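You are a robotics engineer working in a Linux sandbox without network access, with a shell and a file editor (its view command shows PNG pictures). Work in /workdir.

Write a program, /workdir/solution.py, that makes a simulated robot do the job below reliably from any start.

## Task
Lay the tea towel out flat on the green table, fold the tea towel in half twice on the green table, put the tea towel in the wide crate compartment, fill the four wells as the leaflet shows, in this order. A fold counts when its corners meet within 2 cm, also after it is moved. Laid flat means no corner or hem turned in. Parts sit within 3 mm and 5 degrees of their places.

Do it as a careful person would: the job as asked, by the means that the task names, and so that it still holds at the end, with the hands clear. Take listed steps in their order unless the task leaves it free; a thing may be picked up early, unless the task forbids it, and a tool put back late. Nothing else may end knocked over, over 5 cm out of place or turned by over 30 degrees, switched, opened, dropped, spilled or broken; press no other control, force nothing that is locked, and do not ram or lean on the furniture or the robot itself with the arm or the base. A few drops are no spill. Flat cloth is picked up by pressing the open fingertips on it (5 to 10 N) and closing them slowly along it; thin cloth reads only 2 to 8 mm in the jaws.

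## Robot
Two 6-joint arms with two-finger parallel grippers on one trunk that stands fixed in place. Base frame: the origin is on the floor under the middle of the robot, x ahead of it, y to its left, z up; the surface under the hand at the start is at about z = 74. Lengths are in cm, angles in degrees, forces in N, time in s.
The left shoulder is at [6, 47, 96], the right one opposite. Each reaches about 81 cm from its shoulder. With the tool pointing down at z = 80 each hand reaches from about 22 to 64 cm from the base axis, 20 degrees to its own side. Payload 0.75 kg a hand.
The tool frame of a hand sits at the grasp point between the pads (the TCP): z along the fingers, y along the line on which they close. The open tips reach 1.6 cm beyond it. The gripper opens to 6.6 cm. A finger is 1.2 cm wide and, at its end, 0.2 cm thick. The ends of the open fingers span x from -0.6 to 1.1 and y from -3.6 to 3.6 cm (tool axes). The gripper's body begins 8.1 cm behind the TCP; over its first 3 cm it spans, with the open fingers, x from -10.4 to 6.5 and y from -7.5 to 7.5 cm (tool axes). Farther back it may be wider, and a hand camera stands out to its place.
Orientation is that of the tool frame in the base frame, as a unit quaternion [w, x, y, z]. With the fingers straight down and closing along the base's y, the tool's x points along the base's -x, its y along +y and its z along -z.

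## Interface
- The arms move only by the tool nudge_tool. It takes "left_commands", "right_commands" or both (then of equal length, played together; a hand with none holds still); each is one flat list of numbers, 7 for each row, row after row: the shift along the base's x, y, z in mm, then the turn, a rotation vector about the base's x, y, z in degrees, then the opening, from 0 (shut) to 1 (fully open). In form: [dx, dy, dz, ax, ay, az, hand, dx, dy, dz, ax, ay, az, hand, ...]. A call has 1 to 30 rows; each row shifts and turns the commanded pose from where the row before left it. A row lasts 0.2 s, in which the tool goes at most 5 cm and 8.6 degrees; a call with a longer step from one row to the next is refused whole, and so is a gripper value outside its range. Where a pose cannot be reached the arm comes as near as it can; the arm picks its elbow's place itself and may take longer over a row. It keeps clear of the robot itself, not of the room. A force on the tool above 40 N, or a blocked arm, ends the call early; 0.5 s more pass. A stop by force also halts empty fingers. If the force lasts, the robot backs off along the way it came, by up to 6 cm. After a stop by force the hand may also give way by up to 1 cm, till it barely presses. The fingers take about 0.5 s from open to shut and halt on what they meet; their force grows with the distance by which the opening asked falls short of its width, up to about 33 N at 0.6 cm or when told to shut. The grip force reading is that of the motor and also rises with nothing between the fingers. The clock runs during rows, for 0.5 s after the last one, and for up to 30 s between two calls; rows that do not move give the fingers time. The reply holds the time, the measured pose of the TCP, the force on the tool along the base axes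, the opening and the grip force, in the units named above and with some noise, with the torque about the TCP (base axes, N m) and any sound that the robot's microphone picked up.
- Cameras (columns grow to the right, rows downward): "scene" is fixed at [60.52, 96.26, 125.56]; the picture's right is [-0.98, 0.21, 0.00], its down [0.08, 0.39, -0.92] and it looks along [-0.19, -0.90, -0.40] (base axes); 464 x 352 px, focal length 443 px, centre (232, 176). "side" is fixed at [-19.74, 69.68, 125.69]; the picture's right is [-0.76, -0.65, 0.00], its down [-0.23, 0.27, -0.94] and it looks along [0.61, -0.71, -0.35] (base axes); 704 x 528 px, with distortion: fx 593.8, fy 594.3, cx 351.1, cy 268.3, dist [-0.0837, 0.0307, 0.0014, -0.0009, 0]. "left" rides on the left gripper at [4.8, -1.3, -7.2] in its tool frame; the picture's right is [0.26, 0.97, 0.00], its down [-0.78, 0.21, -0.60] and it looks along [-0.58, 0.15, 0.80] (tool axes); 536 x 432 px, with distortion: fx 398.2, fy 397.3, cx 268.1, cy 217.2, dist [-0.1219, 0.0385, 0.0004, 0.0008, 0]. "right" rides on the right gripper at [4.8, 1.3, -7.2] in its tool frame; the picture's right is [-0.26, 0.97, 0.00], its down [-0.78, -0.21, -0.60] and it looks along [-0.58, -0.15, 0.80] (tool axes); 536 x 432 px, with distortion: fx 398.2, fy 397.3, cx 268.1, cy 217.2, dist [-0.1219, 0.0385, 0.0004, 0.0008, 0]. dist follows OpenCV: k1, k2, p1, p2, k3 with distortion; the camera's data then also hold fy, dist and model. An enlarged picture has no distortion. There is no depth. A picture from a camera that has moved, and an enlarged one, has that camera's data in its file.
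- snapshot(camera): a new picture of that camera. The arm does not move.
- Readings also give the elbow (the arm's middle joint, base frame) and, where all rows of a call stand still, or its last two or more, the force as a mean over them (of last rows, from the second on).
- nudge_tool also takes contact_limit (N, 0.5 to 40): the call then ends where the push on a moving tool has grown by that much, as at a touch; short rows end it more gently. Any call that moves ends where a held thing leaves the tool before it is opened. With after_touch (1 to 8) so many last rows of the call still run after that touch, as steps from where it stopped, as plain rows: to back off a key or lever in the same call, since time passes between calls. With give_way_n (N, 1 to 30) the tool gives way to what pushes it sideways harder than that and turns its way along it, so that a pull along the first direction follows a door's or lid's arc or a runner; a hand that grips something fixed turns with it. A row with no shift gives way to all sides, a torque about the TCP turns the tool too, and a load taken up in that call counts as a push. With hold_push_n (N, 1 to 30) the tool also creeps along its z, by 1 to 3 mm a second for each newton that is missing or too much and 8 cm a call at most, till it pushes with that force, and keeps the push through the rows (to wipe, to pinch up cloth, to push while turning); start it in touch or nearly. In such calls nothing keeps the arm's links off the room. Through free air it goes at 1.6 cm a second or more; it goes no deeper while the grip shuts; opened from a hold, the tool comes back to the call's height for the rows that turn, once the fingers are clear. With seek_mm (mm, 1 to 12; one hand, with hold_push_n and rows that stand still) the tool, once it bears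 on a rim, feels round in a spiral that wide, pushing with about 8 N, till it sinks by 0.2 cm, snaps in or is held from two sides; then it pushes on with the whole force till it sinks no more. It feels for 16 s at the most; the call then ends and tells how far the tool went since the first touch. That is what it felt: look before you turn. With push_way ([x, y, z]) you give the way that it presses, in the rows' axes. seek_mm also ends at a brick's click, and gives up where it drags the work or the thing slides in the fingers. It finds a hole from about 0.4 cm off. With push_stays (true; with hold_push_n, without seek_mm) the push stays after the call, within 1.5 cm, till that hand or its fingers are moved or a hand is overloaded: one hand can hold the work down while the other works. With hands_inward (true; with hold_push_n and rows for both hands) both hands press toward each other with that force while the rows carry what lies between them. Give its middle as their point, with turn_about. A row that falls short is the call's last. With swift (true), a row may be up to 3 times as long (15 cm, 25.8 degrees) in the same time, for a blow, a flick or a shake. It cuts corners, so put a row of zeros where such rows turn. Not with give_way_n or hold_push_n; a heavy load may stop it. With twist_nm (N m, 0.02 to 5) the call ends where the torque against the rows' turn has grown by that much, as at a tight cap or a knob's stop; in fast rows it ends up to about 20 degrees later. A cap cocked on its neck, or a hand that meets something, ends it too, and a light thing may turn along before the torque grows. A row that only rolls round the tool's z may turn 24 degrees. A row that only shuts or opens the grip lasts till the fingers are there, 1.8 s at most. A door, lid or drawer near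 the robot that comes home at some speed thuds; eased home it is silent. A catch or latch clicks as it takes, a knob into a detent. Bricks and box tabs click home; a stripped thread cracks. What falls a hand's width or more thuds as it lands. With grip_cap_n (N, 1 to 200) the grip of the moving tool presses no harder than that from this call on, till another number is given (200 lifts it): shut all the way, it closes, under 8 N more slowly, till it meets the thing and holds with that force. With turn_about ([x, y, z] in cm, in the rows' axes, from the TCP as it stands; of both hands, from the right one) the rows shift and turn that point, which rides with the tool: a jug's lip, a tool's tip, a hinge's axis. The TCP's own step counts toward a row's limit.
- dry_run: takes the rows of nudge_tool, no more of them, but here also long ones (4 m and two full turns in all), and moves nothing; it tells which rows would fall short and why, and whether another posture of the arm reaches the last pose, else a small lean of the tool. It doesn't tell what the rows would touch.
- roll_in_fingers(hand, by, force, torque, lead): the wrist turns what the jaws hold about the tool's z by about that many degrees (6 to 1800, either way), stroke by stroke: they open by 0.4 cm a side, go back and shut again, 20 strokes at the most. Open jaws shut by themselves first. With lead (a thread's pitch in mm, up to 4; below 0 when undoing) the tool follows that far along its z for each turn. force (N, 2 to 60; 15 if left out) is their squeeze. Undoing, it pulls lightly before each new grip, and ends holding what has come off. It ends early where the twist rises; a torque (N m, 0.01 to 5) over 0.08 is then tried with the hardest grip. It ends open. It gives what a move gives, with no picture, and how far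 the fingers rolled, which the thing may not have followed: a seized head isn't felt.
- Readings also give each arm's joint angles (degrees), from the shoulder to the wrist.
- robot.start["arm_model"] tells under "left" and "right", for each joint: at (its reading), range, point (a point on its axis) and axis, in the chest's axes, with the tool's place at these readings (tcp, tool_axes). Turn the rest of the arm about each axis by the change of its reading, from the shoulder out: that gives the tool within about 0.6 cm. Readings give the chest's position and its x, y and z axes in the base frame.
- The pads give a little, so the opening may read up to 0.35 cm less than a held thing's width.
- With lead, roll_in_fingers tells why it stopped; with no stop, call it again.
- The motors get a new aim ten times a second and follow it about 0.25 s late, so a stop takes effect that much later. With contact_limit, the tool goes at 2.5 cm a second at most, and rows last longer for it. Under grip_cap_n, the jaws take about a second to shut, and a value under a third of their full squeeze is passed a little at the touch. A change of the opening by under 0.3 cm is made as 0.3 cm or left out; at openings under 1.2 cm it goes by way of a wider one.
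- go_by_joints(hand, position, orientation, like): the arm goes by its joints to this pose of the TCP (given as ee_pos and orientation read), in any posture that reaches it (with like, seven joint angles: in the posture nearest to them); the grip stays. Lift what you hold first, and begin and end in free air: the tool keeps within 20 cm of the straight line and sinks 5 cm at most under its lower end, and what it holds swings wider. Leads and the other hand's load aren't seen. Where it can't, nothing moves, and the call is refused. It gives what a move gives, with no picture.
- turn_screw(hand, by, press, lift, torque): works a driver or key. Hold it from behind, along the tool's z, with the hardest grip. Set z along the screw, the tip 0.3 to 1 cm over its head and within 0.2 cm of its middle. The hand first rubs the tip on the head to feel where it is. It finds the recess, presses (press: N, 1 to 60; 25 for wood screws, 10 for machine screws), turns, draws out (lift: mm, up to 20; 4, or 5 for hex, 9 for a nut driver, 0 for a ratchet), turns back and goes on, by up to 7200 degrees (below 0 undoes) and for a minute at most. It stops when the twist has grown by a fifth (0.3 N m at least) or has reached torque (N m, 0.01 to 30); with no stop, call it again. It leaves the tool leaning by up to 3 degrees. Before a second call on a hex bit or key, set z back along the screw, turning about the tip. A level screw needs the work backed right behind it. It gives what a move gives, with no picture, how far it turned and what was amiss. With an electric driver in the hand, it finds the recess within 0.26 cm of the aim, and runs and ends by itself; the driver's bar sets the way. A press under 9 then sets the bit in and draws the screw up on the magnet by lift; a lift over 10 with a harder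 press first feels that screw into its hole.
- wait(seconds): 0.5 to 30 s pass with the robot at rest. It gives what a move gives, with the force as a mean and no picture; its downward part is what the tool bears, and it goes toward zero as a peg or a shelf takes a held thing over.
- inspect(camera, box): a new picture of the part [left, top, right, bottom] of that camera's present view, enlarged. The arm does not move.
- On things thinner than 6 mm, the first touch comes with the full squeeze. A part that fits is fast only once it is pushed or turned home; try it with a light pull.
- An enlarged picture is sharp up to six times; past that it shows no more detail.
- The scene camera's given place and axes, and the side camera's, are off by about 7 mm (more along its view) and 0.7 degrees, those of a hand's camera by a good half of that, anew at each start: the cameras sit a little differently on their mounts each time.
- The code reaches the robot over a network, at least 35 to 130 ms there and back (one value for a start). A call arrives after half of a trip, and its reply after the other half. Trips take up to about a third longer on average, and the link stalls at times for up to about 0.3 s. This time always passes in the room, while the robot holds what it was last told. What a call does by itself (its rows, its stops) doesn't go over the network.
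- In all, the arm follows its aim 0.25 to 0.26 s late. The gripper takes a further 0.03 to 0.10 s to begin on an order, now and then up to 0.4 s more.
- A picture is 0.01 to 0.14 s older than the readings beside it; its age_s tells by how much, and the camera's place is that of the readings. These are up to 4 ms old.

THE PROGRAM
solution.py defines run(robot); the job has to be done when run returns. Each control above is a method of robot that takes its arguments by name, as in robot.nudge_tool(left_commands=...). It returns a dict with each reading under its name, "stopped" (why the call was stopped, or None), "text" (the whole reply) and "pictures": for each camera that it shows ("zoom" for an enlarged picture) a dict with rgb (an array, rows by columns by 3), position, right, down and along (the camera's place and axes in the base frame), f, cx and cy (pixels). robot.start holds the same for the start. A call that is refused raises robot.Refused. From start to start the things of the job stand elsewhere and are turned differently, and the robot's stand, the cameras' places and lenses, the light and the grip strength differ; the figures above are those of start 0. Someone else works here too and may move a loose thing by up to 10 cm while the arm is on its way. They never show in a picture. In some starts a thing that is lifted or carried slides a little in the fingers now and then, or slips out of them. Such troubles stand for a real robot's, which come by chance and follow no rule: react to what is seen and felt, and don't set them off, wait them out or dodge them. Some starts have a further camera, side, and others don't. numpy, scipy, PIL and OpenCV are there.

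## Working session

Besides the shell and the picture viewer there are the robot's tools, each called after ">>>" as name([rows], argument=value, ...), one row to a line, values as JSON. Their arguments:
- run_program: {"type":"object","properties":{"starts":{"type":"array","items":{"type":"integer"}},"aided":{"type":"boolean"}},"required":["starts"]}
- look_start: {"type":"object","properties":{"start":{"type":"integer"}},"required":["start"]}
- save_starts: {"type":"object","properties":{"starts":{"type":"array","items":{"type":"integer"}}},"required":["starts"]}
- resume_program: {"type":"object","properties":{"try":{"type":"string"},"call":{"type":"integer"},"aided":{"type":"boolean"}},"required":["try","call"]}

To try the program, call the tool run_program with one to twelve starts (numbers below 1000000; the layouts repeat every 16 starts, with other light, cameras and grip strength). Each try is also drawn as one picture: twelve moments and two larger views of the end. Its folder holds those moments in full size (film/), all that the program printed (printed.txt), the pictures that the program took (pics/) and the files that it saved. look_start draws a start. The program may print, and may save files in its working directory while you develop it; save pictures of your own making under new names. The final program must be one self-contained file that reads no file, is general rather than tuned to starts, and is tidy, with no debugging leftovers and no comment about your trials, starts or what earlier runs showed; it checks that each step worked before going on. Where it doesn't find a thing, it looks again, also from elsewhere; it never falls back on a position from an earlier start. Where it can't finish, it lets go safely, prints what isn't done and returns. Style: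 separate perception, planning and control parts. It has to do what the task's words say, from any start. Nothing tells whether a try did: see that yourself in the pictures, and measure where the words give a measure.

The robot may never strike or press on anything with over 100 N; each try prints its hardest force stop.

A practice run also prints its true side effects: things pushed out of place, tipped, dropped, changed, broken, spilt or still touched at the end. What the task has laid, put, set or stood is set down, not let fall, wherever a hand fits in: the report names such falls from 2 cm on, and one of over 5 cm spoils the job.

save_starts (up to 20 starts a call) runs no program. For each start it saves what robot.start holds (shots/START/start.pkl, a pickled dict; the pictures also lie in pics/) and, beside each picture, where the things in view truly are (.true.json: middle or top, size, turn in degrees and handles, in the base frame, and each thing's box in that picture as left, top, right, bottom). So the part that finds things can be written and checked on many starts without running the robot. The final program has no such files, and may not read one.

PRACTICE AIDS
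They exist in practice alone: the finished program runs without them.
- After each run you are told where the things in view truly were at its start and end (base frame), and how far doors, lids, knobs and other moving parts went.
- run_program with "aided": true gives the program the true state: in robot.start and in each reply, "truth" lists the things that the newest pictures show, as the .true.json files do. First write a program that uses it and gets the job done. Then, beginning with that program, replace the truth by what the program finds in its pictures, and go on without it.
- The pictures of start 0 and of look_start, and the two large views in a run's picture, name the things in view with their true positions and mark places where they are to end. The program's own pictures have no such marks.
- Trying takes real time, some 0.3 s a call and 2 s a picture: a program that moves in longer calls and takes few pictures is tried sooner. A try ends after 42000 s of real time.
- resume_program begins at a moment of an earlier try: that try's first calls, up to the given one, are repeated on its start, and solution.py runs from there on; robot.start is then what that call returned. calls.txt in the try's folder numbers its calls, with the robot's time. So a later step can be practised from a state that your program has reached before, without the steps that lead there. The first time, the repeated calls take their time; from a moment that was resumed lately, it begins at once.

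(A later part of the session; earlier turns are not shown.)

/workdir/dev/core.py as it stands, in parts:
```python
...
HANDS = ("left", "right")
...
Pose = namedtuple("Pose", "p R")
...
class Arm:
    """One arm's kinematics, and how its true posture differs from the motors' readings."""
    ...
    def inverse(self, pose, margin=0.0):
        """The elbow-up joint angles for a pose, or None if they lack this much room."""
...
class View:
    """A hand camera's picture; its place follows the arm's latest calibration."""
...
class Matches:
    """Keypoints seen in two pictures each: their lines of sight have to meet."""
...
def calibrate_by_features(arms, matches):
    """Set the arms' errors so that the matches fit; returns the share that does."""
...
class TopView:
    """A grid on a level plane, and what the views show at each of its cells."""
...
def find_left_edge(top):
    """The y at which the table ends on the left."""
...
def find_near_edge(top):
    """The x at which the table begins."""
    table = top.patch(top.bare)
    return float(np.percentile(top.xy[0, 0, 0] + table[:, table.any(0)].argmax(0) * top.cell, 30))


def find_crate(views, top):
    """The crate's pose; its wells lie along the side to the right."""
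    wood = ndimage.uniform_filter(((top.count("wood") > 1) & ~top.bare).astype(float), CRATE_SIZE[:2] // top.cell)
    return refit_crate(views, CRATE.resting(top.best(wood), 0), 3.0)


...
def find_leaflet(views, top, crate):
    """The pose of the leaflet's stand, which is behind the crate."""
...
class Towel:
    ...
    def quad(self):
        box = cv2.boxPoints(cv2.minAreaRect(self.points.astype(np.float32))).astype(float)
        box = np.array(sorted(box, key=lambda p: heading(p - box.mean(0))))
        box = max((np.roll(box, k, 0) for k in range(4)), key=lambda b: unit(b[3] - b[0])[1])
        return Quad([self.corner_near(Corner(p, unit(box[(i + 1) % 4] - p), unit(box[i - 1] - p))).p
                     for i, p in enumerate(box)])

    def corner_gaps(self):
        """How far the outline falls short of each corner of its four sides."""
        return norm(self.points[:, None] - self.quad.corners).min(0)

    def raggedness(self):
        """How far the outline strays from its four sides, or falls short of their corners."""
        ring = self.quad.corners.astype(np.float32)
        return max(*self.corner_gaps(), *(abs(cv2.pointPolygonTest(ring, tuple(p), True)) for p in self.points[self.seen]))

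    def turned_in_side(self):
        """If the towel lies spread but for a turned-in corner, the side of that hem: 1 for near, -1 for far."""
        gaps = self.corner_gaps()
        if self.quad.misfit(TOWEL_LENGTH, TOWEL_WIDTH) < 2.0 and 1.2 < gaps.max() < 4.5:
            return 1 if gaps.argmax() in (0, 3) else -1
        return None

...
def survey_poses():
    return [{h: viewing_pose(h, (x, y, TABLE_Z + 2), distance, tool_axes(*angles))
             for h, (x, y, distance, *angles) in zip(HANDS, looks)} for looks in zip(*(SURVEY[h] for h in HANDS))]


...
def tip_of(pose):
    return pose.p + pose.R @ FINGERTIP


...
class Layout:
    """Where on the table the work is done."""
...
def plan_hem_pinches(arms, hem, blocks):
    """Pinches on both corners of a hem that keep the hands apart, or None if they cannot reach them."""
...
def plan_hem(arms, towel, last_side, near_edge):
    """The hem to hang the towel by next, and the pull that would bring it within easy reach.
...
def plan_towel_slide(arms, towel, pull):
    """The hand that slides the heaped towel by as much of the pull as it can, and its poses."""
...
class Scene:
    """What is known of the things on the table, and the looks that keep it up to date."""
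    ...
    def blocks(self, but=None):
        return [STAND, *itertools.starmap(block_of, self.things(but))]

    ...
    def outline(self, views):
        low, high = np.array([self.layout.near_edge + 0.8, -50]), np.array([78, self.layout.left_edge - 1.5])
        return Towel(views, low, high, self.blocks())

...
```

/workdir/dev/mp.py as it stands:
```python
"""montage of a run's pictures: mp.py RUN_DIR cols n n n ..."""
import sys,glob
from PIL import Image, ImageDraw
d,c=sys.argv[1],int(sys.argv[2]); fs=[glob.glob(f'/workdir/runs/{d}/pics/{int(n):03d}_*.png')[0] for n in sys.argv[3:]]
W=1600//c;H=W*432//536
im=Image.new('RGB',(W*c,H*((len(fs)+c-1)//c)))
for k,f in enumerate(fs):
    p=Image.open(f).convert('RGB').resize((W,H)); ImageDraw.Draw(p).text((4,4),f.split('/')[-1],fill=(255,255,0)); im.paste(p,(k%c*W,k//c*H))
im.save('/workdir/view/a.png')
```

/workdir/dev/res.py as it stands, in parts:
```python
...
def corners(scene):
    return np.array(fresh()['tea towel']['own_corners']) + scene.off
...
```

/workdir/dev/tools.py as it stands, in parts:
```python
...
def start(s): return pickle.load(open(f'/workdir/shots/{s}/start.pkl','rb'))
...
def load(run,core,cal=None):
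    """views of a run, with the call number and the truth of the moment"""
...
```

```bash
cd /workdir/dev; cat > rp.py <<'EOF'
"""perception replayed from an unlogged run's pictures"""
import pickle,json,glob,sys,numpy as np
from PIL import Image
from core import *
np.set_printoptions(precision=2,suppress=True,linewidth=200)
class Replay:
    def __init__(s,run,start):
        s.dir=f'/workdir/runs/{run}_start{start}/pics/'; s.start=pickle.load(open(f'/workdir/shots/{start}/start.pkl','rb'))
        s.arms={h:Arm(h,s.start) for h in HANDS}; s.mount={}
        for h in HANDS: s.mount[h]=View(s.start['pictures'][h],s.arms[h],np.array(s.start[h+'_joint angles'],float)[Arm.JOINTS],6.6).mount
        s.ns=sorted(int(f.split('/')[-1][:3]) for f in glob.glob(s.dir+'*.png') if '/000_' not in f)
        views=[s.view(n) for n in s.ns[:2*len(list(survey_poses()))]]
        calibrate_by_features(s.arms,Matches(views))
        s.scene=sc=Scene(s); top=TopView(views,(15,-90),(92,62),0.3); sc.crate=find_crate(views,top); sc.leaflet=find_leaflet(views,top,sc.crate)
        sc.layout=Layout(find_near_edge(top),find_left_edge(top),sc.crate); s.blocks=sc.blocks()
    def view(s,n,opening=6.6):
        f=glob.glob(s.dir+f'{n:03d}_*.png')[0]; h=f[:-4].split('_')[-1]; p=json.load(open(f[:-4]+'.json')); p['rgb']=np.array(Image.open(f).convert('RGB'))
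        axes=Rotation.from_matrix(np.array([p[k] for k in ("right","down","along")]).T).as_matrix(); R=axes@s.mount[h].R.T
        q=s.arms[h].inverse(Pose(np.array(p['position'])-R@s.mount[h].p,R),-30)
        return View(p,s.arms[h],q,opening)
    def towel(s,*ns): return s.scene.outline([s.view(n) for n in ns])
def tell(t): print('quad',t.quad.corners.round(1).tolist(),'L',t.quad.lengths,'W',t.quad.widths,'gaps',t.corner_gaps(),'rag %.2f'%t.raggedness(),'side',t.turned_in_side())
EOF
cat > r203.py <<'EOF'
from rp import *
R=Replay('033',203); print(R.scene.crate.p,R.scene.leaflet.p)
for ns in ((182,183,185,186,188),(211,212,214,215,217),(238,239,241,242,244),(265,266,268,269,271),(279,280,282,284),(297,298,300,301,303,306),(324,325,327,328,330),(342,343,345,346,348),(368,369,371,372,375),(396,397,399,400,402),(414,415,417,418,420),(441,442,444,445,447)):
    t=R.towel(*ns); print(ns[0],end=' '); tell(t)
    if ns[0]==265:
        for last in (1,-1):
            hem,pull=plan_hem(R.arms,t,last,R.scene.layout.near_edge); print(hem.long,hem.side,[k.p for k in hem.corners.values()],pull,plan_hem_pinches(R.arms,hem,R.blocks) is not None)
            h,P=plan_towel_slide(R.arms,t,pull); print(h,tip_of(P[0]),tip_of(P[-1]),len(P))
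EOF
python3 r203.py
```

```text
[ 41.82 -44.33  75.8 ] [ 75.72 -39.07  87.8 ]
182 quad [[25.3, -19.6], [52.1, -24.0], [57.2, 20.3], [26.9, 25.3]] L [44.59 44.91] W [27.2  30.71] gaps [0.4  0.04 0.11 0.52] rag 2.18 side None
211 quad [[28.9, -20.1], [59.7, -21.5], [59.9, 24.1], [28.5, 24.3]] L [45.59 44.39] W [30.88 31.43] gaps [2.21 0.31 0.26 0.41] rag 2.21 side 1
238 quad [[23.6, -20.8], [54.6, -23.4], [57.8, 21.8], [26.5, 24.5]] L [45.37 45.44] W [31.07 31.39] gaps [5.74 0.22 0.22 0.49] rag 5.74 side None
265 quad [[28.9, -19.8], [59.4, -21.7], [60.5, 23.9], [28.8, 24.6]] L [45.69 44.41] W [30.56 31.66] gaps [1.8  0.36 0.27 0.4 ] rag 1.80 side 1
True -1 [array([60.28, 23.74]), array([ 59.32, -21.4 ])] [-4.5 -1. ] True
right [32.45 -0.89 74.6 ] [27.95 -1.89 74.6 ] 5
False 1 [array([29.26, 24.46]), array([60.28, 23.74])] [ -4.5 -25. ] False
right [ 40.97 -17.6   74.6 ] [ 36.47 -42.6   74.6 ] 18
279 quad [[28.3, -27.6], [58.4, -29.4], [59.5, 16.3], [28.0, 17.1]] L [45.72 44.7 ] W [30.11 31.49] gaps [1.31 0.35 0.37 0.35] rag 1.31 side 1
297 quad [[24.3, -28.2], [54.4, -29.7], [58.9, 15.2], [27.4, 15.2]] L [45.1  43.55] W [30.05 31.44] gaps [2.65 0.26 0.33 0.3 ] rag 2.65 side 1
324 quad [[27.8, -21.5], [56.4, -22.0], [56.8, 23.5], [28.2, 24.0]] L [45.52 45.56] W [28.6  28.56] gaps [0.29 2.32 0.32 0.3 ] rag 2.32 side None
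342 quad [[31.4, -22.3], [58.9, -21.0], [57.1, 22.1], [28.5, 23.1]] L [43.12 45.51] W [27.51 28.64] gaps [0.32 0.96 0.24 0.4 ] rag 2.08 side None
368 quad [[29.0, -21.2], [60.2, -21.2], [60.2, 23.9], [28.5, 24.0]] L [45.1  45.13] W [31.18 31.74] gaps [0.2  1.36 0.17 0.21] rag 1.36 side -1
396 quad [[26.0, -20.9], [57.2, -20.9], [58.0, 24.1], [27.1, 23.6]] L [45.07 44.5 ] W [31.23 30.85] gaps [0.16 1.25 0.23 0.13] rag 1.25 side -1
414 quad [[30.2, -22.5], [59.9, -20.9], [58.3, 22.6], [27.2, 22.4]] L [43.46 45.06] W [29.83 31.13] gaps [0.29 1.1  0.28 0.05] rag 2.02 side None
441 quad [[28.9, -21.3], [60.2, -21.4], [60.3, 23.7], [28.9, 23.7]] L [45.16 44.99] W [31.32 31.45] gaps [0.3  0.54 0.26 0.13] rag 0.54 side None
```

```bash
cd /workdir; for s in 198 200 201 194; do ls runs/033_start$s/pics | grep png | grep -v "^000" | tr '\n' ' ' | sed 's/_left.png/L/g; s/_right.png/R/g' | cut -c100-; echo; done
```

```text
 037L 053L 069L 085L 086R 097L 098R 102L 103R 117L 118R 120L 124L 125R 138L 139R 141L 144L 145R 159R 171L 172R 174L 177L 178R 191R 193R 210L 211R 213L 214R 216L 218L 219R 237L 238R 240L 241R 243L 245L 246R 264L 265R 267L 268R 270L 272L 273R 290L 291R 293L 294R 296L 308L 309R 311L 312R 314L 316L 317R 333L 334R 336L 337R 339L 342L 343R 353L 354R 357L 366L 367R 369L 380R 387L 390L 400L 402L 404L 414L 416L 418R 433R 451L 453L 455R 469R 471L 484R 486R 494R 503R 515R 517L 529R 532R 542R 552R 554L 568R 570R 580R 591R 593L 605R 607R 616R 625R 

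 037L 053L 070L 086L 087R 098L 099R 102L 103R 117R 119R 137L 138R 140L 141R 144R 146L 147R 165L 166R 168L 169R 172R 174L 175R 187L 188R 196L 197R 208R 216L 218L 229L 239L 241L 243R 256R 276L 278L 280R 295R 298L 311R 314R 323R 333R 342R 352R 361R 371R 373R 375L 376R 378L 379R 381L 382R 384L 385R 

 038L 053L 069L 083L 100L 101R 111L 112R 116L 117R 132R 134R 154L 155R 157L 158R 160L 162L 163R 180L 181R 183L 184R 186L 189L 190R 203L 204R 206L 216L 217R 220L 232R 240L 242L 252L 254L 256L 264L 266L 268R 282R 301L 303L 305R 320R 322L 325L 327L 330L 341R 343R 352R 362R 365L 376R 378R 389R 398R 408R 410L 423R 425R 435R 445R 455R 464R 474R 483R 498R 500L 502R 504R 515R 526R 528L 540R 543R 552R 561R 

 037L 053L 069L 085L 102L 103R 107L 108R 121R 123R 136R 154L 155R 157L 158R 167L 168R 171L 173R 175L 176R 195L 196R 198L 199R 201L 202R 220L 221R 223L 224R 226L 227R 241L 242R 244L 252L 253R 255L 267R 274L 276L 286L 288L 296L 298L 300R 314R 332L 334L 336R 347R 349L 363R 365R 374R 385R 387L 401R 403R 412R 423R 425L 437R 439R 448R 460R 462L 475R 477R 487R 497R 
```

View /workdir/runs/033_start198/film.png

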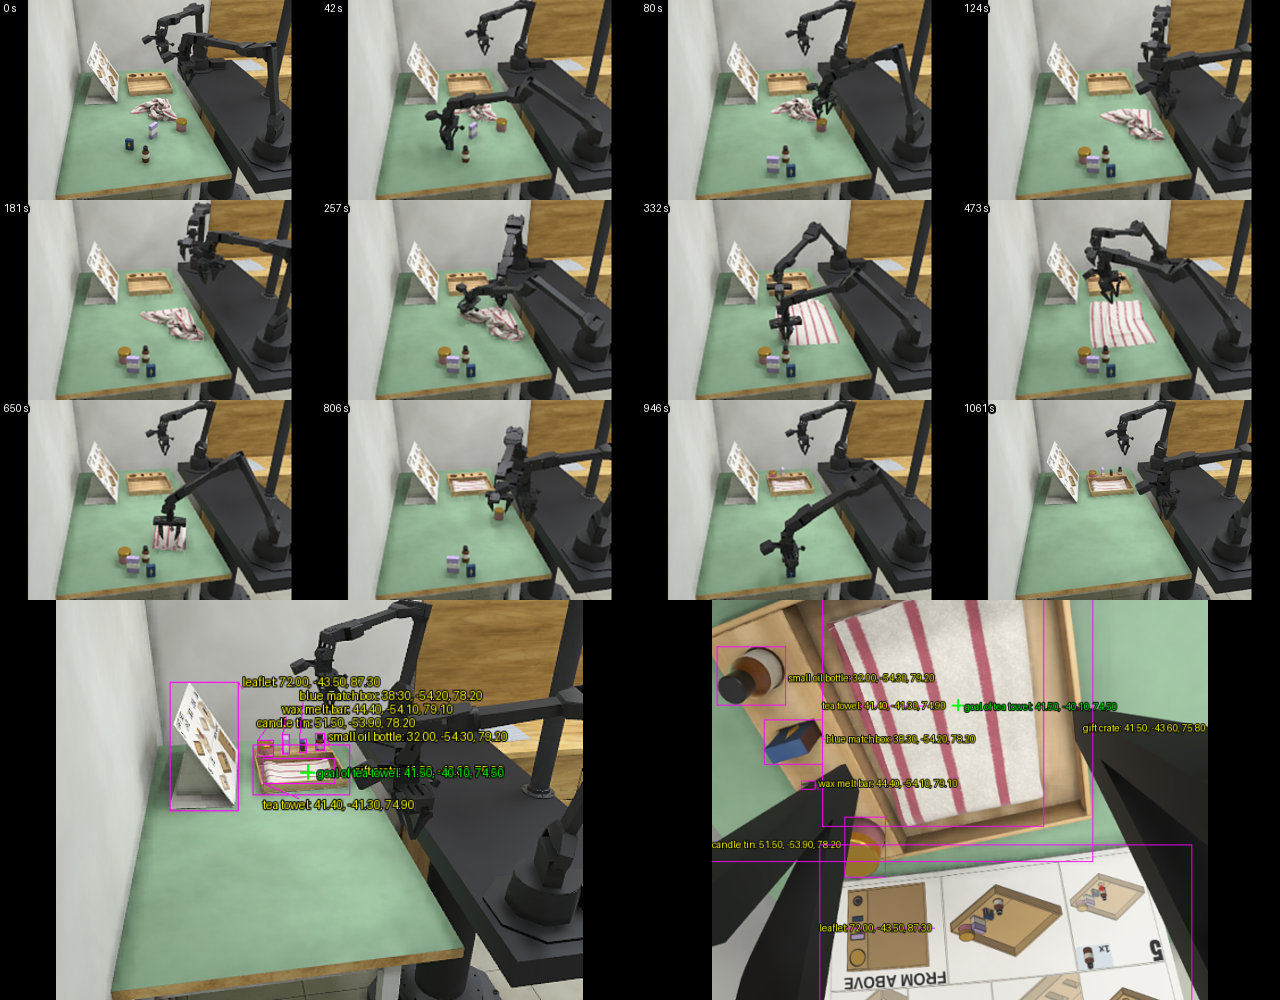

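```bash
cd /workdir/dev; cat > r198.py <<'EOF'
from rp import *
for s,sets in ((198,((85,86),(97,98),(117,118,120),(138,139,141),(171,172,174),(210,211,213,214,216),(237,238,240,241,243),(264,265,267,268,270),(290,291,293,294,296),(308,309,311,312,314),(333,334,336,337,339),(353,354,357))),
  (200,((137,138,140,141,144),(165,166,168,169,172),(187,188))),(201,((154,155,157,158,160),(180,181,183,184,186),(203,204,206)))):
  R=Replay('033',s)
  for ns in sets:
    t=R.towel(*ns); print(s,ns[0],end=' '); tell(t)
    if ns[0]<200 and s==198:
        hem,pull=plan_hem(R.arms,t,None,R.scene.layout.near_edge); print('   ',hem.long,hem.side,[k.p for k in hem.corners.values()],hem.length,pull,plan_hem_pinches(R.arms,hem,R.blocks) is not None)
EOF
python3 r198.py; python3 mp.py 033_start198 5 85 86 97 98 102 103 117 118 124 125 138 139 144 145 159 171 172 177 178 191 451 453 210 211 214
```

```text
198 85 quad [[33.2, -22.9], [57.9, -23.3], [57.6, 3.1], [32.2, 3.9]] L [26.44 26.86] W [24.63 25.41] gaps [ 0.24  8.41 11.15  1.61] rag 11.15 side None
    False 1 [array([57.74, -9.3 ]), array([ 33.2 , -22.67])] 30.75 [-8.46 19.  ] False
198 97 quad [[22.8, -7.3], [53.2, -7.6], [54.7, 20.7], [24.9, 23.0]] L [28.3  30.32] W [30.37 29.89] gaps [ 0.29  0.99 15.22  1.04] rag 15.22 side None
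    False 1 [array([53.23, -6.29]), array([23.03, -6.45])] 32.5 [ 0. 15.] True
198 117 quad [[22.5, -9.1], [54.7, -8.4], [54.9, 20.5], [24.9, 22.9]] L [28.94 32.16] W [32.19 30.06] gaps [ 0.29  2.22 15.35  0.87] rag 15.35 side None
    False 1 [array([53.28, -6.37]), array([22.64, -8.87])] 32.25 [ 0. 16.] True
198 138 quad [[23.8, -9.9], [54.8, -9.1], [53.8, 21.8], [22.6, 23.4]] L [30.91 33.39] W [31.05 31.25] gaps [ 1.07  2.35 14.79  3.07] rag 14.79 side None
    False 1 [array([53.38, -6.96]), array([23.66, -8.14])] 32.0 [ 0. 16.] True
198 171 quad [[25.4, -13.4], [57.2, -8.1], [49.8, 26.0], [19.5, 22.5]] L [34.9  36.39] W [32.22 30.5 ] gaps [ 0.39  2.7  13.48  5.29] rag 13.48 side None
    False 1 [array([55.02, -6.39]), array([ 26.37, -13.51])] 30.75 [ 0. 19.] True
198 210 quad [[22.7, -18.0], [53.4, -24.2], [55.4, 20.4], [26.2, 24.3]] L [44.65 42.43] W [31.29 29.48] gaps [2.86 0.17 0.61 0.44] rag 3.90 side None
198 237 quad [[30.0, -18.0], [60.7, -20.9], [61.0, 25.7], [32.7, 27.2]] L [46.56 45.3 ] W [30.84 28.34] gaps [1.09 0.44 2.17 0.34] rag 3.27 side None
198 264 quad [[26.0, -21.4], [57.3, -21.6], [57.3, 23.6], [26.2, 24.6]] L [45.19 45.97] W [31.31 31.13] gaps [1.31 0.36 1.24 0.26] rag 1.31 side 1
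198 290 quad [[28.9, -20.7], [60.4, -21.3], [60.5, 24.6], [29.2, 25.0]] L [45.85 45.79] W [31.53 31.32] gaps [1.33 0.31 1.24 0.32] rag 1.33 side 1
198 308 quad [[25.9, -19.5], [56.3, -22.3], [59.9, 23.5], [28.5, 23.5]] L [45.95 43.05] W [30.47 31.41] gaps [0.51 0.23 1.35 0.35] rag 2.71 side None
198 333 quad [[26.4, -20.9], [57.6, -21.1], [57.6, 24.7], [26.6, 24.3]] L [45.83 45.19] W [31.14 30.98] gaps [0.16 0.13 1.36 0.25] rag 1.36 side -1
198 353 quad [[36.2, -21.5], [52.4, -21.1], [52.2, 24.0], [36.0, 24.3]] L [45.17 45.83] W [16.21 16.19] gaps [0.29 0.18 0.12 0.13] rag 0.76 side None
200 137 quad [[25.3, -23.6], [52.9, -28.9], [58.2, 15.8], [31.7, 18.8]] L [45.08 42.82] W [28.04 26.61] gaps [1.72 0.12 0.26 0.86] rag 2.73 side None
200 165 quad [[30.1, -24.2], [61.0, -26.0], [62.2, 19.8], [31.2, 20.2]] L [45.88 44.44] W [31.   31.07] gaps [0.39 0.37 0.57 0.32] rag 0.57 side None
200 187 quad [[38.3, -26.1], [54.0, -25.8], [54.1, 19.8], [38.2, 19.8]] L [45.55 45.9 ] W [15.73 15.89] gaps [0.41 0.21 0.2  0.31] rag 0.82 side None
201 154 quad [[26.1, -20.6], [57.6, -20.6], [57.2, 24.8], [30.2, 24.6]] L [45.43 45.42] W [31.55 26.96] gaps [0.35 0.16 0.35 0.08] rag 1.40 side None
201 180 quad [[28.5, -20.5], [59.9, -20.9], [60.0, 25.0], [28.7, 24.5]] L [45.87 44.96] W [31.43 31.36] gaps [0.2  0.28 0.32 0.18] rag 0.41 side None
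201 203 quad [[36.1, -21.1], [52.3, -20.7], [52.2, 24.9], [36.1, 24.8]] L [45.59 45.88] W [16.18 16.15] gaps [0.37 0.15 0.26 0.35] rag 0.62 side None
```

View /workdir/view/a.png

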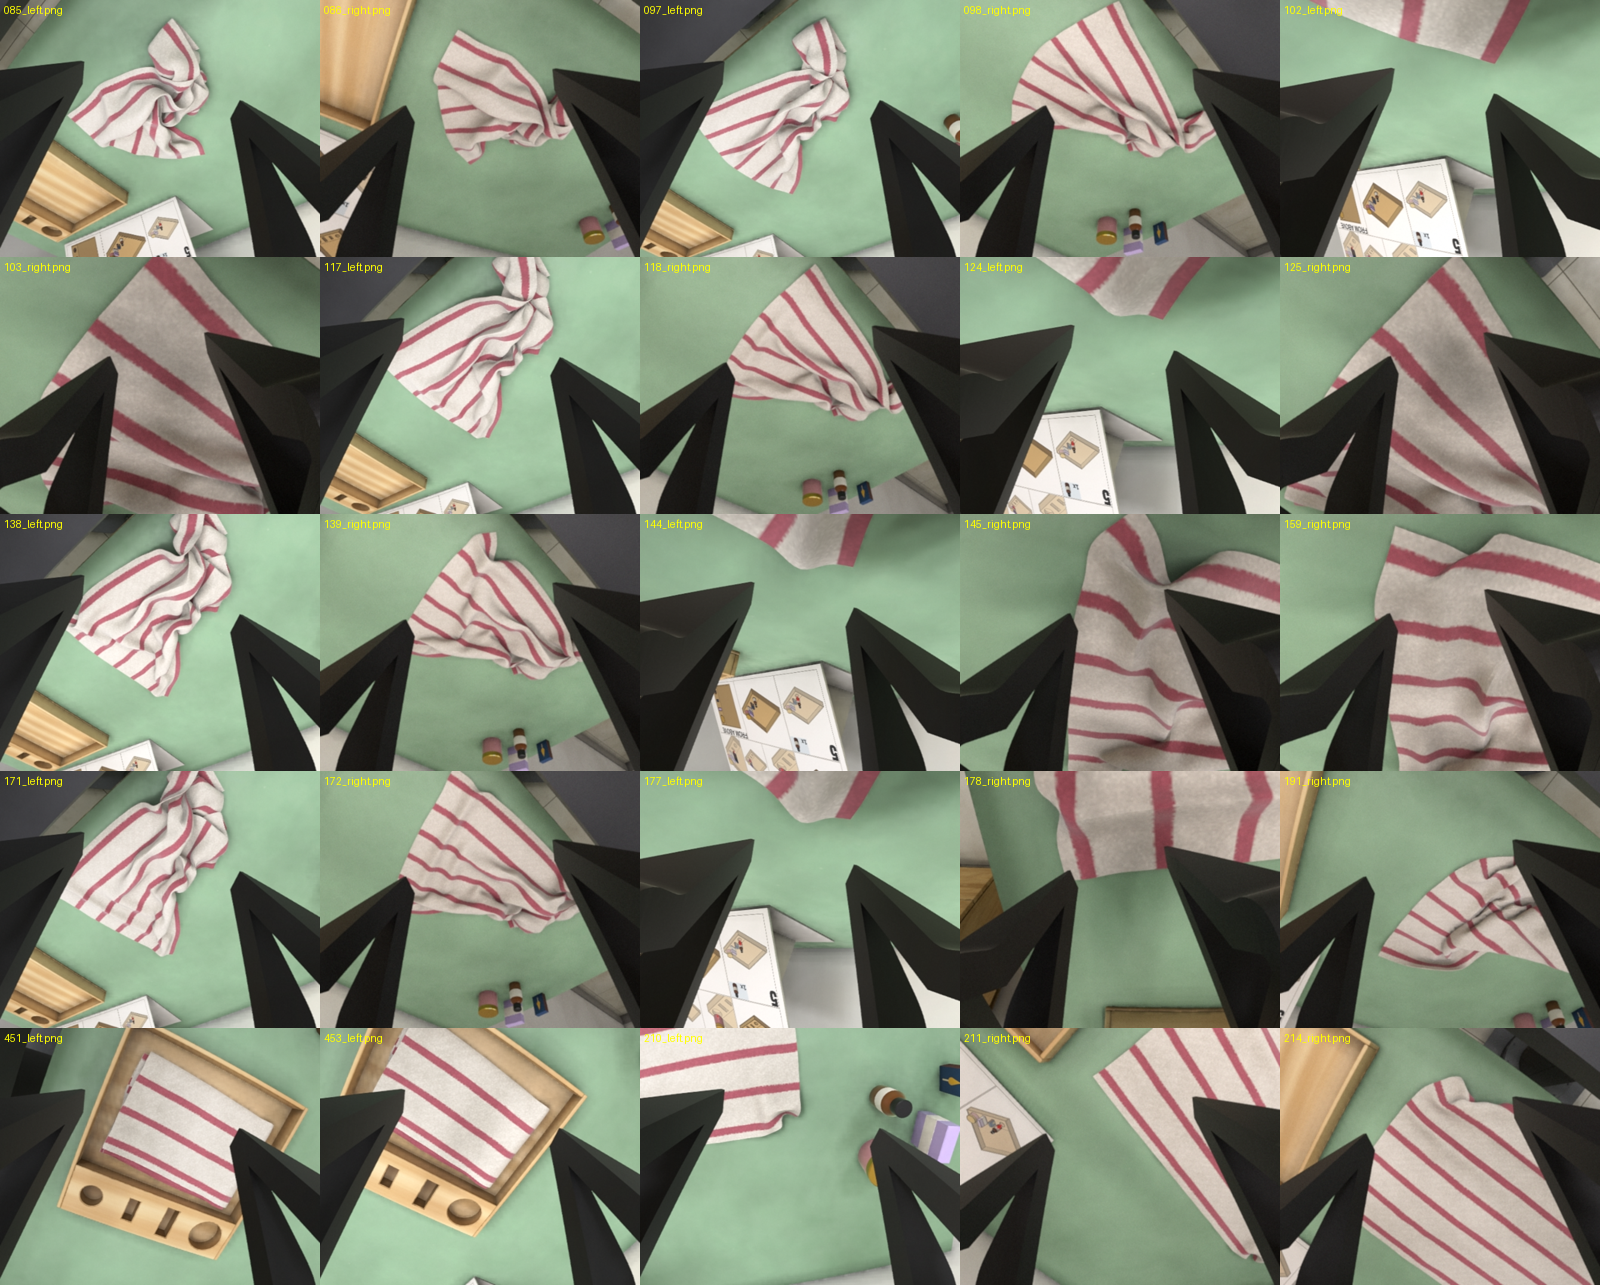

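```bash
cd /workdir; wc -l src/*.py; cat src/a_base.py src/b_view.py
```

```text
   184 src/a_base.py
   189 src/b_view.py
   317 src/c_things.py
   223 src/d_towel.py
   520 src/f_plan.py
   286 src/g_rig.py
   623 src/h_job.py
  2342 total
"""Flatten and fold a tea towel, lay it in the gift crate and fill the crate's four wells.

Lengths are in cm and angles in degrees, in the robot's base frame.  The file has five
parts: geometry, perception, planning, control, and the steps of the job.
"""
import contextlib
import itertools
import math
from collections import namedtuple
from functools import cached_property, partial

import cv2
import numpy as np
from scipy import ndimage
from scipy.optimize import least_squares
from scipy.spatial.transform import Rotation

HANDS = ("left", "right")
SIDE = {"left": 1, "right": -1}
TABLE_Z = 74.0
JAW_SPAN = 6.6
TIP_REACH = 1.6


class Failure(Exception):
    """A step cannot be done."""


# ======================================================================================
# Geometry
# ======================================================================================

Pose = namedtuple("Pose", "p R")
UP = np.array([0.0, 0.0, 1.0])
TOOL_DOWN = np.diag([-1.0, 1.0, -1.0])


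def unit(v):
    v = np.asarray(v, float)
    return v / (np.linalg.norm(v, axis=-1, keepdims=True) + 1e-12)


def norm(v):
    return np.linalg.norm(v, axis=-1)


def rot(axis, angle):
    """The turn about axis 0, 1 or 2."""
    c, s = math.cos(math.radians(angle)), math.sin(math.radians(angle))
    i, j = (axis + 1) % 3, (axis + 2) % 3
    R = np.eye(3)
    R[i, i], R[i, j], R[j, i], R[j, j] = c, -s, s, c
    return R


def turn_matrix(vector):
    return cv2.Rodrigues(np.radians(np.asarray(vector, float)))[0]


def turn_vector(R):
    return np.degrees(Rotation.from_matrix(R).as_rotvec())


def tool_axes(yaw=0.0, pitch=0.0, roll=0.0):
    """Fingers down and the camera facing along yaw; pitch leans the fingers that way."""
    return rot(2, yaw) @ rot(1, -pitch) @ rot(0, roll) @ TOOL_DOWN


def heading(v):
    return math.degrees(math.atan2(v[1], v[0]))


def along(angle):
    return np.array([math.cos(math.radians(angle)), math.sin(math.radians(angle))])


def across(v):
    return np.stack([-v[..., 1], v[..., 0]], -1)


def wrap(angle, period=360.0):
    return (angle + period / 2) % period - period / 2


def at_height(xy, z):
    xy = np.asarray(xy, float)[..., :2]
    return np.concatenate([xy, np.broadcast_to(z, xy.shape[:-1])[..., None]], -1)


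def blend(a, b, share):
    return Pose(a.p + (b.p - a.p) * share, turn_matrix(turn_vector(b.R @ a.R.T) * share) @ a.R)


def pose_gap(a, b, length, angle):
    """How many steps of that length and angle lie between two poses."""
    return max(norm(b.p - a.p) / length, norm(turn_vector(b.R @ a.R.T)) / angle)


def raised(pose, height):
    return Pose(pose.p + UP * height, pose.R)


def drawn_back(pose, way):
    return Pose(pose.p - pose.R[:, 2] * way, pose.R)


class Arm:
    """One arm's kinematics, and how its true posture differs from the motors' readings."""

    JOINTS = [0, 1, 3, 4, 5, 6]
    FLANGE_TO_TOOL = np.array([[0.0, 0.0, 1.0], [0.0, 1.0, 0.0], [-1.0, 0.0, 0.0]])
    UPPER, ELBOW_CRANK, FOREARM, HAND = 30.594, 11.31, 30.0, 19.97
    FRICTION = np.array([0.30, 0.25, 0.28, 0.14, 0.08, 0.30])
    SOFTNESS = np.array([0.0, 0.18, 0.17, 1.1, 0.9, 0.0])
    # Joint offsets, the camera's turn and shift on its mount, and three joints' scale errors.
    ERROR_SPREAD = np.array([1.0, 1.0, 1.0, 2.5, 2.5, 2.5] + [0.35] * 3 + [0.3] * 3 + [0.25] * 3)

    def __init__(self, hand, start):
        model = start["arm_model"][hand]
        self.hand = hand
        self.shoulder = np.add(model["point"][1], np.round(start["chest position"], 1))
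        self.sign = np.array([-1.0, 1, 1, -1, 1, -1]) if hand == "left" else np.ones(6)
        self.low, self.high = np.array(model["range"], float)[self.JOINTS].T
        self.errors = np.zeros(len(self.ERROR_SPREAD))

    def links(self, q):
        """The axes of waist, forearm, wrist and flange, and the places of elbow and wrist."""
        q = q * self.sign
        waist = rot(2, q[0])
        elbow = self.shoulder + waist @ rot(1, q[1] + self.ELBOW_CRANK)[:, 2] * self.UPPER
        forearm = waist @ rot(1, q[1] + q[2] - 90)
        wrist = forearm @ rot(0, q[3])
        flange = wrist @ rot(1, q[4]) @ rot(0, q[5])
        return waist, forearm, wrist, flange, elbow, elbow + forearm[:, 0] * self.FOREARM

    def forward(self, q):
        flange, _, wrist = self.links(q)[3:]
        return Pose(wrist + flange[:, 0] * self.HAND, flange @ self.FLANGE_TO_TOOL)

    def inverse(self, pose, margin=0.0):
        """The elbow-up joint angles for a pose, or None if they lack this much room."""
        w = pose.p - pose.R[:, 2] * self.HAND - self.shoulder
        d = norm(w)
        if not 12.0 < d < self.UPPER + self.FOREARM - 0.02:
            return None
        lift = math.acos((self.UPPER ** 2 + d * d - self.FOREARM ** 2) / (2 * self.UPPER * d))
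        bend = math.acos((self.UPPER ** 2 + self.FOREARM ** 2 - d * d) / (2 * self.UPPER * self.FOREARM))
        q1 = heading(w)
        q2 = math.degrees(math.atan2(math.hypot(w[0], w[1]), w[2]) - lift) - self.ELBOW_CRANK
        q3 = 180 - math.degrees(bend) + self.ELBOW_CRANK
        N = (rot(2, q1) @ rot(1, q2 + q3 - 90)).T @ pose.R @ self.FLANGE_TO_TOOL.T
        wrist = np.degrees([math.atan2(N[1, 0], -N[2, 0]), math.acos(np.clip(N[0, 0], -1, 1)),
                            math.atan2(N[0, 1], N[0, 2])])
        q = np.r_[q1, q2, q3, wrist] * self.sign
        return q if self.room(q) >= margin else None

    def room(self, q):
        """How far the joints are from their ends, a straight elbow and a straight wrist."""
        return min((q - self.low).min(), (self.high - q).min(),
                   (q[2] - self.ELBOW_CRANK - 18) / 2, q[4] - 8)

    def offset(self, q, errors=None):
        """True joint angles less their readings."""
        errors = self.errors if errors is None else errors
        scale = np.zeros(6)
        scale[[1, 2, 4]] = errors[12:15] * np.radians(q[[1, 2, 4]] - [20, 80, 80])
        return errors[:6] + scale

    def rest_error(self, q, direction, push=0.0):
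        """How far each joint stops from its aim after moving in the given direction."""
        sag = self.sag(q, push)
        return sag - direction * (self.FRICTION + 0.35 * abs(sag))

    def sag(self, q, push=0.0):
        """How far each joint bends from its aim, with the fingertips pushing down by so many N."""
        waist, forearm, wrist, flange, elbow, centre = self.links(q)
        masses = [((self.shoulder + elbow) / 2, 0.8), ((elbow + centre) / 2, 0.75),
                  (centre + flange[:, 0] * 8 + flange[:, 2] * 1.5, 0.7),
                  (centre + flange[:, 0] * (self.HAND + TIP_REACH), -push / 9.81)]
        axes = [(self.shoulder, waist[:, 1], 0), (elbow, waist[:, 1], 1),
                (centre, forearm[:, 0], 2), (centre, wrist[:, 1], 2)]
        moments = [sum(kg * 0.0981 * ((c[0] - o[0]) * a[1] - (c[1] - o[1]) * a[0]) for c, kg in masses[i:])
                   for o, a, i in axes]
        return np.r_[0.0, moments, 0.0] * self.sign * self.SOFTNESS


# ======================================================================================
# Perception: pictures and self-calibration
# ======================================================================================

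# Ranges of log(red / green), log(blue / green) and brightness, all taken against the table's own.
COLOURS = {
    "table": (-0.15, 0.085, -0.11, 0.11, 0.45, 9), "cloth": (0.085, 2.0, -0.03, 0.6, 0.55, 9),
    "red": (0.48, 2.0, 0.08, 0.6, 0.2, 9), "wood": (0.2, 0.7, -0.5, -0.03, 0.2, 9),
    "gold": (0.15, 0.62, -2.0, -0.44, 0.2, 9), "lilac": (0.17, 0.42, 0.31, 0.7, 0.5, 9),
    "blue": (-0.8, 0.0, 0.3, 1.2, 0.2, 9), "amber": (0.36, 1.5, -0.6, -0.08, 0.12, 0.72),
}


def disc(radius):
    return cv2.getStructuringElement(cv2.MORPH_ELLIPSE, (2 * radius + 1, 2 * radius + 1))


def grown(mask, radius):
    return cv2.dilate(mask.astype(np.uint8), disc(radius)) > 0


def shrunk(mask, radius):
    return cv2.erode(mask.astype(np.uint8), disc(radius)) > 0


class View:
    """A hand camera's picture; its place follows the arm's latest calibration."""

    def __init__(self, picture, arm, q, opening):
        self.arm, self.q, self.opening = arm, q, opening
        self.rgb = np.ascontiguousarray(picture["rgb"], np.uint8)
        self.size = np.array(self.rgb.shape[1::-1])
        self.focal = np.array([picture["f"], picture.get("fy", picture["f"])])
        self.centre = np.array([picture["cx"], picture["cy"]])
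        self.dist = np.array(picture.get("dist", np.zeros(5)), float)
        tool = arm.forward(q)
        axes = Rotation.from_matrix(np.array([picture[k] for k in ("right", "down", "along")]).T).as_matrix()
        self.mount = Pose(tool.R.T @ (picture["position"] - tool.p), tool.R.T @ axes)
        self.cached = (None, None)
        self.masks = {}

    def camera_with(self, errors):
        tool = self.arm.forward(self.q + self.arm.offset(self.q, errors))
        return Pose(tool.p + tool.R @ (self.mount.p + errors[9:12]), tool.R @ turn_matrix(errors[6:9]) @ self.mount.R)

    @property
    def camera(self):
        if self.cached[0] is not self.arm.errors:
            self.cached = (self.arm.errors, self.camera_with(self.arm.errors))
        return self.cached[1]

    def project(self, points, camera=None):
        """Pixels of points; those far outside the view land far outside the picture."""
        camera = camera or self.camera
        local = (points - camera.p) @ camera.R
        xy = np.clip(local[..., :2] / np.maximum(local[..., 2:], 1e-3), -3, 3)
        x, y = xy[..., 0], xy[..., 1]
        k1, k2, p1, p2, _ = self.dist
        r2 = x * x + y * y
        radial = 1 + k1 * r2 + k2 * r2 * r2
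        bent = np.stack([x * radial + 2 * p1 * x * y + p2 * (r2 + 2 * x * x),
                         y * radial + 2 * p2 * x * y + p1 * (r2 + 2 * y * y)], -1)
        return bent * self.focal + self.centre

    def local_rays(self, uv):
        K = np.array([[self.focal[0], 0, self.centre[0]], [0, self.focal[1], self.centre[1]], [0, 0, 1]])
        xy = cv2.undistortPoints(np.asarray(uv, float).reshape(-1, 1, 2), K, self.dist).reshape(-1, 2)
        return unit(at_height(xy, 1.0))

    def inside(self, uv, border=2):
        return ((uv >= border) & (uv <= self.size - 1 - border)).all(-1)

    @cached_property
    def smooth(self):
        return cv2.GaussianBlur(self.rgb.astype(np.float32), (0, 0), 0.8)

    @cached_property
    def fingers(self):
        """The pixels that the hand's own fingers hide."""
        dark = shrunk(self.smooth.max(2) < 70, 2)
        labels = cv2.connectedComponents(dark.astype(np.uint8))[1]
        keep = [k for k in np.unique(np.r_[labels[-1], labels[150:, 0], labels[150:, -1]]) if k]
        return grown(np.isin(labels, keep), 7)

    @cached_property
    def tint(self):
        """Each pixel's hue and brightness against the table's."""
        rgb = self.smooth + 4
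        hue = np.log(rgb[..., [0, 2]] / rgb[..., 1:2])
        green = (hue[..., 0] < -0.11) & (hue[..., 1] < -0.08) & (rgb[..., 1] > 70) & (rgb[..., 1] < 250)
        if green.mean() < 0.02:
            return np.dstack([hue + [0.19, 0.23], rgb.max(2) / 170])
        return np.dstack([hue - np.median(hue[green], axis=0), rgb.max(2) / np.median(rgb[green, 1])])

    def mask(self, colour):
        """The pixels of that colour."""
        if colour not in self.masks:
            low, high = np.reshape(COLOURS[colour], (3, 2)).T
            found = ((self.tint > low) & (self.tint < high)).all(2)
            if colour == "lilac":
                found &= self.smooth[..., 2] > self.smooth[..., 1] + 12
            self.masks[colour] = cv2.medianBlur(found.astype(np.uint8), 3) > 0
        return self.masks[colour]

    def share(self, colour, uv, others=()):
        """How much of that colour there is at a grid of pixels, apart from what is on other things."""
        mask = self.mask(colour)
        if others:
            mask = mask & ~grown(np.any([solid.silhouette(pose, self) for solid, pose in others], axis=0), 5)
        return cv2.remap(mask.astype(np.float32), uv.astype(np.float32), None, cv2.INTER_LINEAR)

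    def contrast(self, outlines, steps):
        """For each outline, a row of points, how much the colour differs these steps in pixels to both sides of it."""
        colours, uv = np.dstack([self.tint[..., :2], np.log(self.tint[..., 2] + 0.05) / 2]).astype(np.float32), self.project(outlines)
        outer, inner = (cv2.remap(colours, (uv + steps * side).astype(np.float32), None, cv2.INTER_LINEAR,
                                  borderMode=cv2.BORDER_REPLICATE) for side in (1, -1))
        return np.tanh(norm(outer - inner) / 0.3).mean(1)

    @cached_property
    def rim(self):
        """Where the bare table ends in the picture, as points on the plane at distance 1."""
        table = self.mask("table")
        uv = np.argwhere(table & ~shrunk(table, 1) & ~self.fingers)[:, ::-1]
        rays = self.local_rays(uv) if len(uv) else np.zeros((0, 3))
        return rays[:, :2] / rays[:, 2:]

    @cached_property
    def features(self):
        """Lines of sight, descriptors and weights of the picture's keypoints."""
        sift = cv2.SIFT_create(900, contrastThreshold=0.012, enable_precise_upscale=True)
        points, descriptors = sift.detectAndCompute(cv2.cvtColor(self.rgb, cv2.COLOR_RGB2GRAY),
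                                                    (~self.fingers).astype(np.uint8))
        if len(points) < 2:
            return None
        return (self.local_rays([k.pt for k in points]), np.sqrt(descriptors / descriptors.sum(1, keepdims=True)),
                1 / np.hypot(1, np.array([k.size for k in points]) / 6))


class Matches:
    """Keypoints seen in two pictures each: their lines of sight have to meet."""

    def __init__(self, views):
        self.views = [v for v in views if v.features]
        rows = []
        for (a, first), (b, second) in itertools.combinations(enumerate(self.views), 2):
            likeness = first.features[1] @ second.features[1].T
            best = likeness.argmax(1)
            gaps = np.sqrt(np.maximum(2 - 2 * np.partition(likeness, -2, axis=1)[:, -2:], 1e-9))
            i = np.flatnonzero((likeness.argmax(0)[best] == np.arange(len(best))) & (gaps[:, 1] < 0.75 * gaps[:, 0]))
            if len(i) >= 8:
                weight = np.minimum(first.features[2][i], second.features[2][best[i]]) * min(1.0, (60 / len(i)) ** 0.5)
                rows.append(np.c_[np.tile([a, b], (len(i), 1)), first.features[0][i], second.features[0][best[i]], weight])
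        table = np.vstack(rows) if rows else np.zeros((0, 9))
        self.first, self.second = table[:, :2].T.astype(int)
        self.rays, self.weight = (table[:, 2:5], table[:, 5:8]), table[:, 8]

    def misses(self, cameras):
        """By how many pixels each pair of lines of sight misses."""
        p, R = (np.array(part) for part in zip(*(cameras[v] for v in self.views)))
        a = np.einsum("nij,nj->ni", R[self.first], self.rays[0])
        b = np.einsum("nij,nj->ni", R[self.second], self.rays[1])
        base = p[self.second] - p[self.first]
        spread = np.sqrt((np.cross(a, base) ** 2).sum(1) + (np.cross(b, base) ** 2).sum(1) + 1e-9)
        return (np.cross(a, b) * base).sum(1) / spread * 400


def robust_step(residuals, x, scale, spread, mean=0.0):
    """One Gauss-Newton step on residuals(x) -> (misses, weights), with a prior on x."""
    r, weight = residuals(x)
    J = np.array([(residuals(x + 1e-3 * e)[0] - r) / 1e-3 for e in np.eye(len(x))]).T
    W = (weight / scale / (1 + (r / scale) ** 2)) ** 2
    information = J.T @ (J * W[:, None]) + np.diag(1 / spread ** 2)
    return x - np.linalg.solve(information, J.T @ (W * r) + (x - mean) / spread ** 2), information


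def calibrate_by_features(arms, matches):
    """Set the arms' errors so that the matches fit; returns the share that does."""
    def residuals(x):
        errors = dict(zip(HANDS, np.split(x, 2)))
        return matches.misses({v: v.camera_with(errors[v.arm.hand]) for v in matches.views}), matches.weight / 2

    x = np.concatenate([arms[h].errors for h in HANDS])
    for scale in np.repeat([20, 8, 3, 1.2, 0.6], 3):
        x = robust_step(residuals, x, scale, np.tile(Arm.ERROR_SPREAD, 2))[0]
    for hand, errors in zip(HANDS, np.split(x, 2)):
        arms[hand].errors = errors
    return np.mean(abs(residuals(x)[0]) < 1.2)
```

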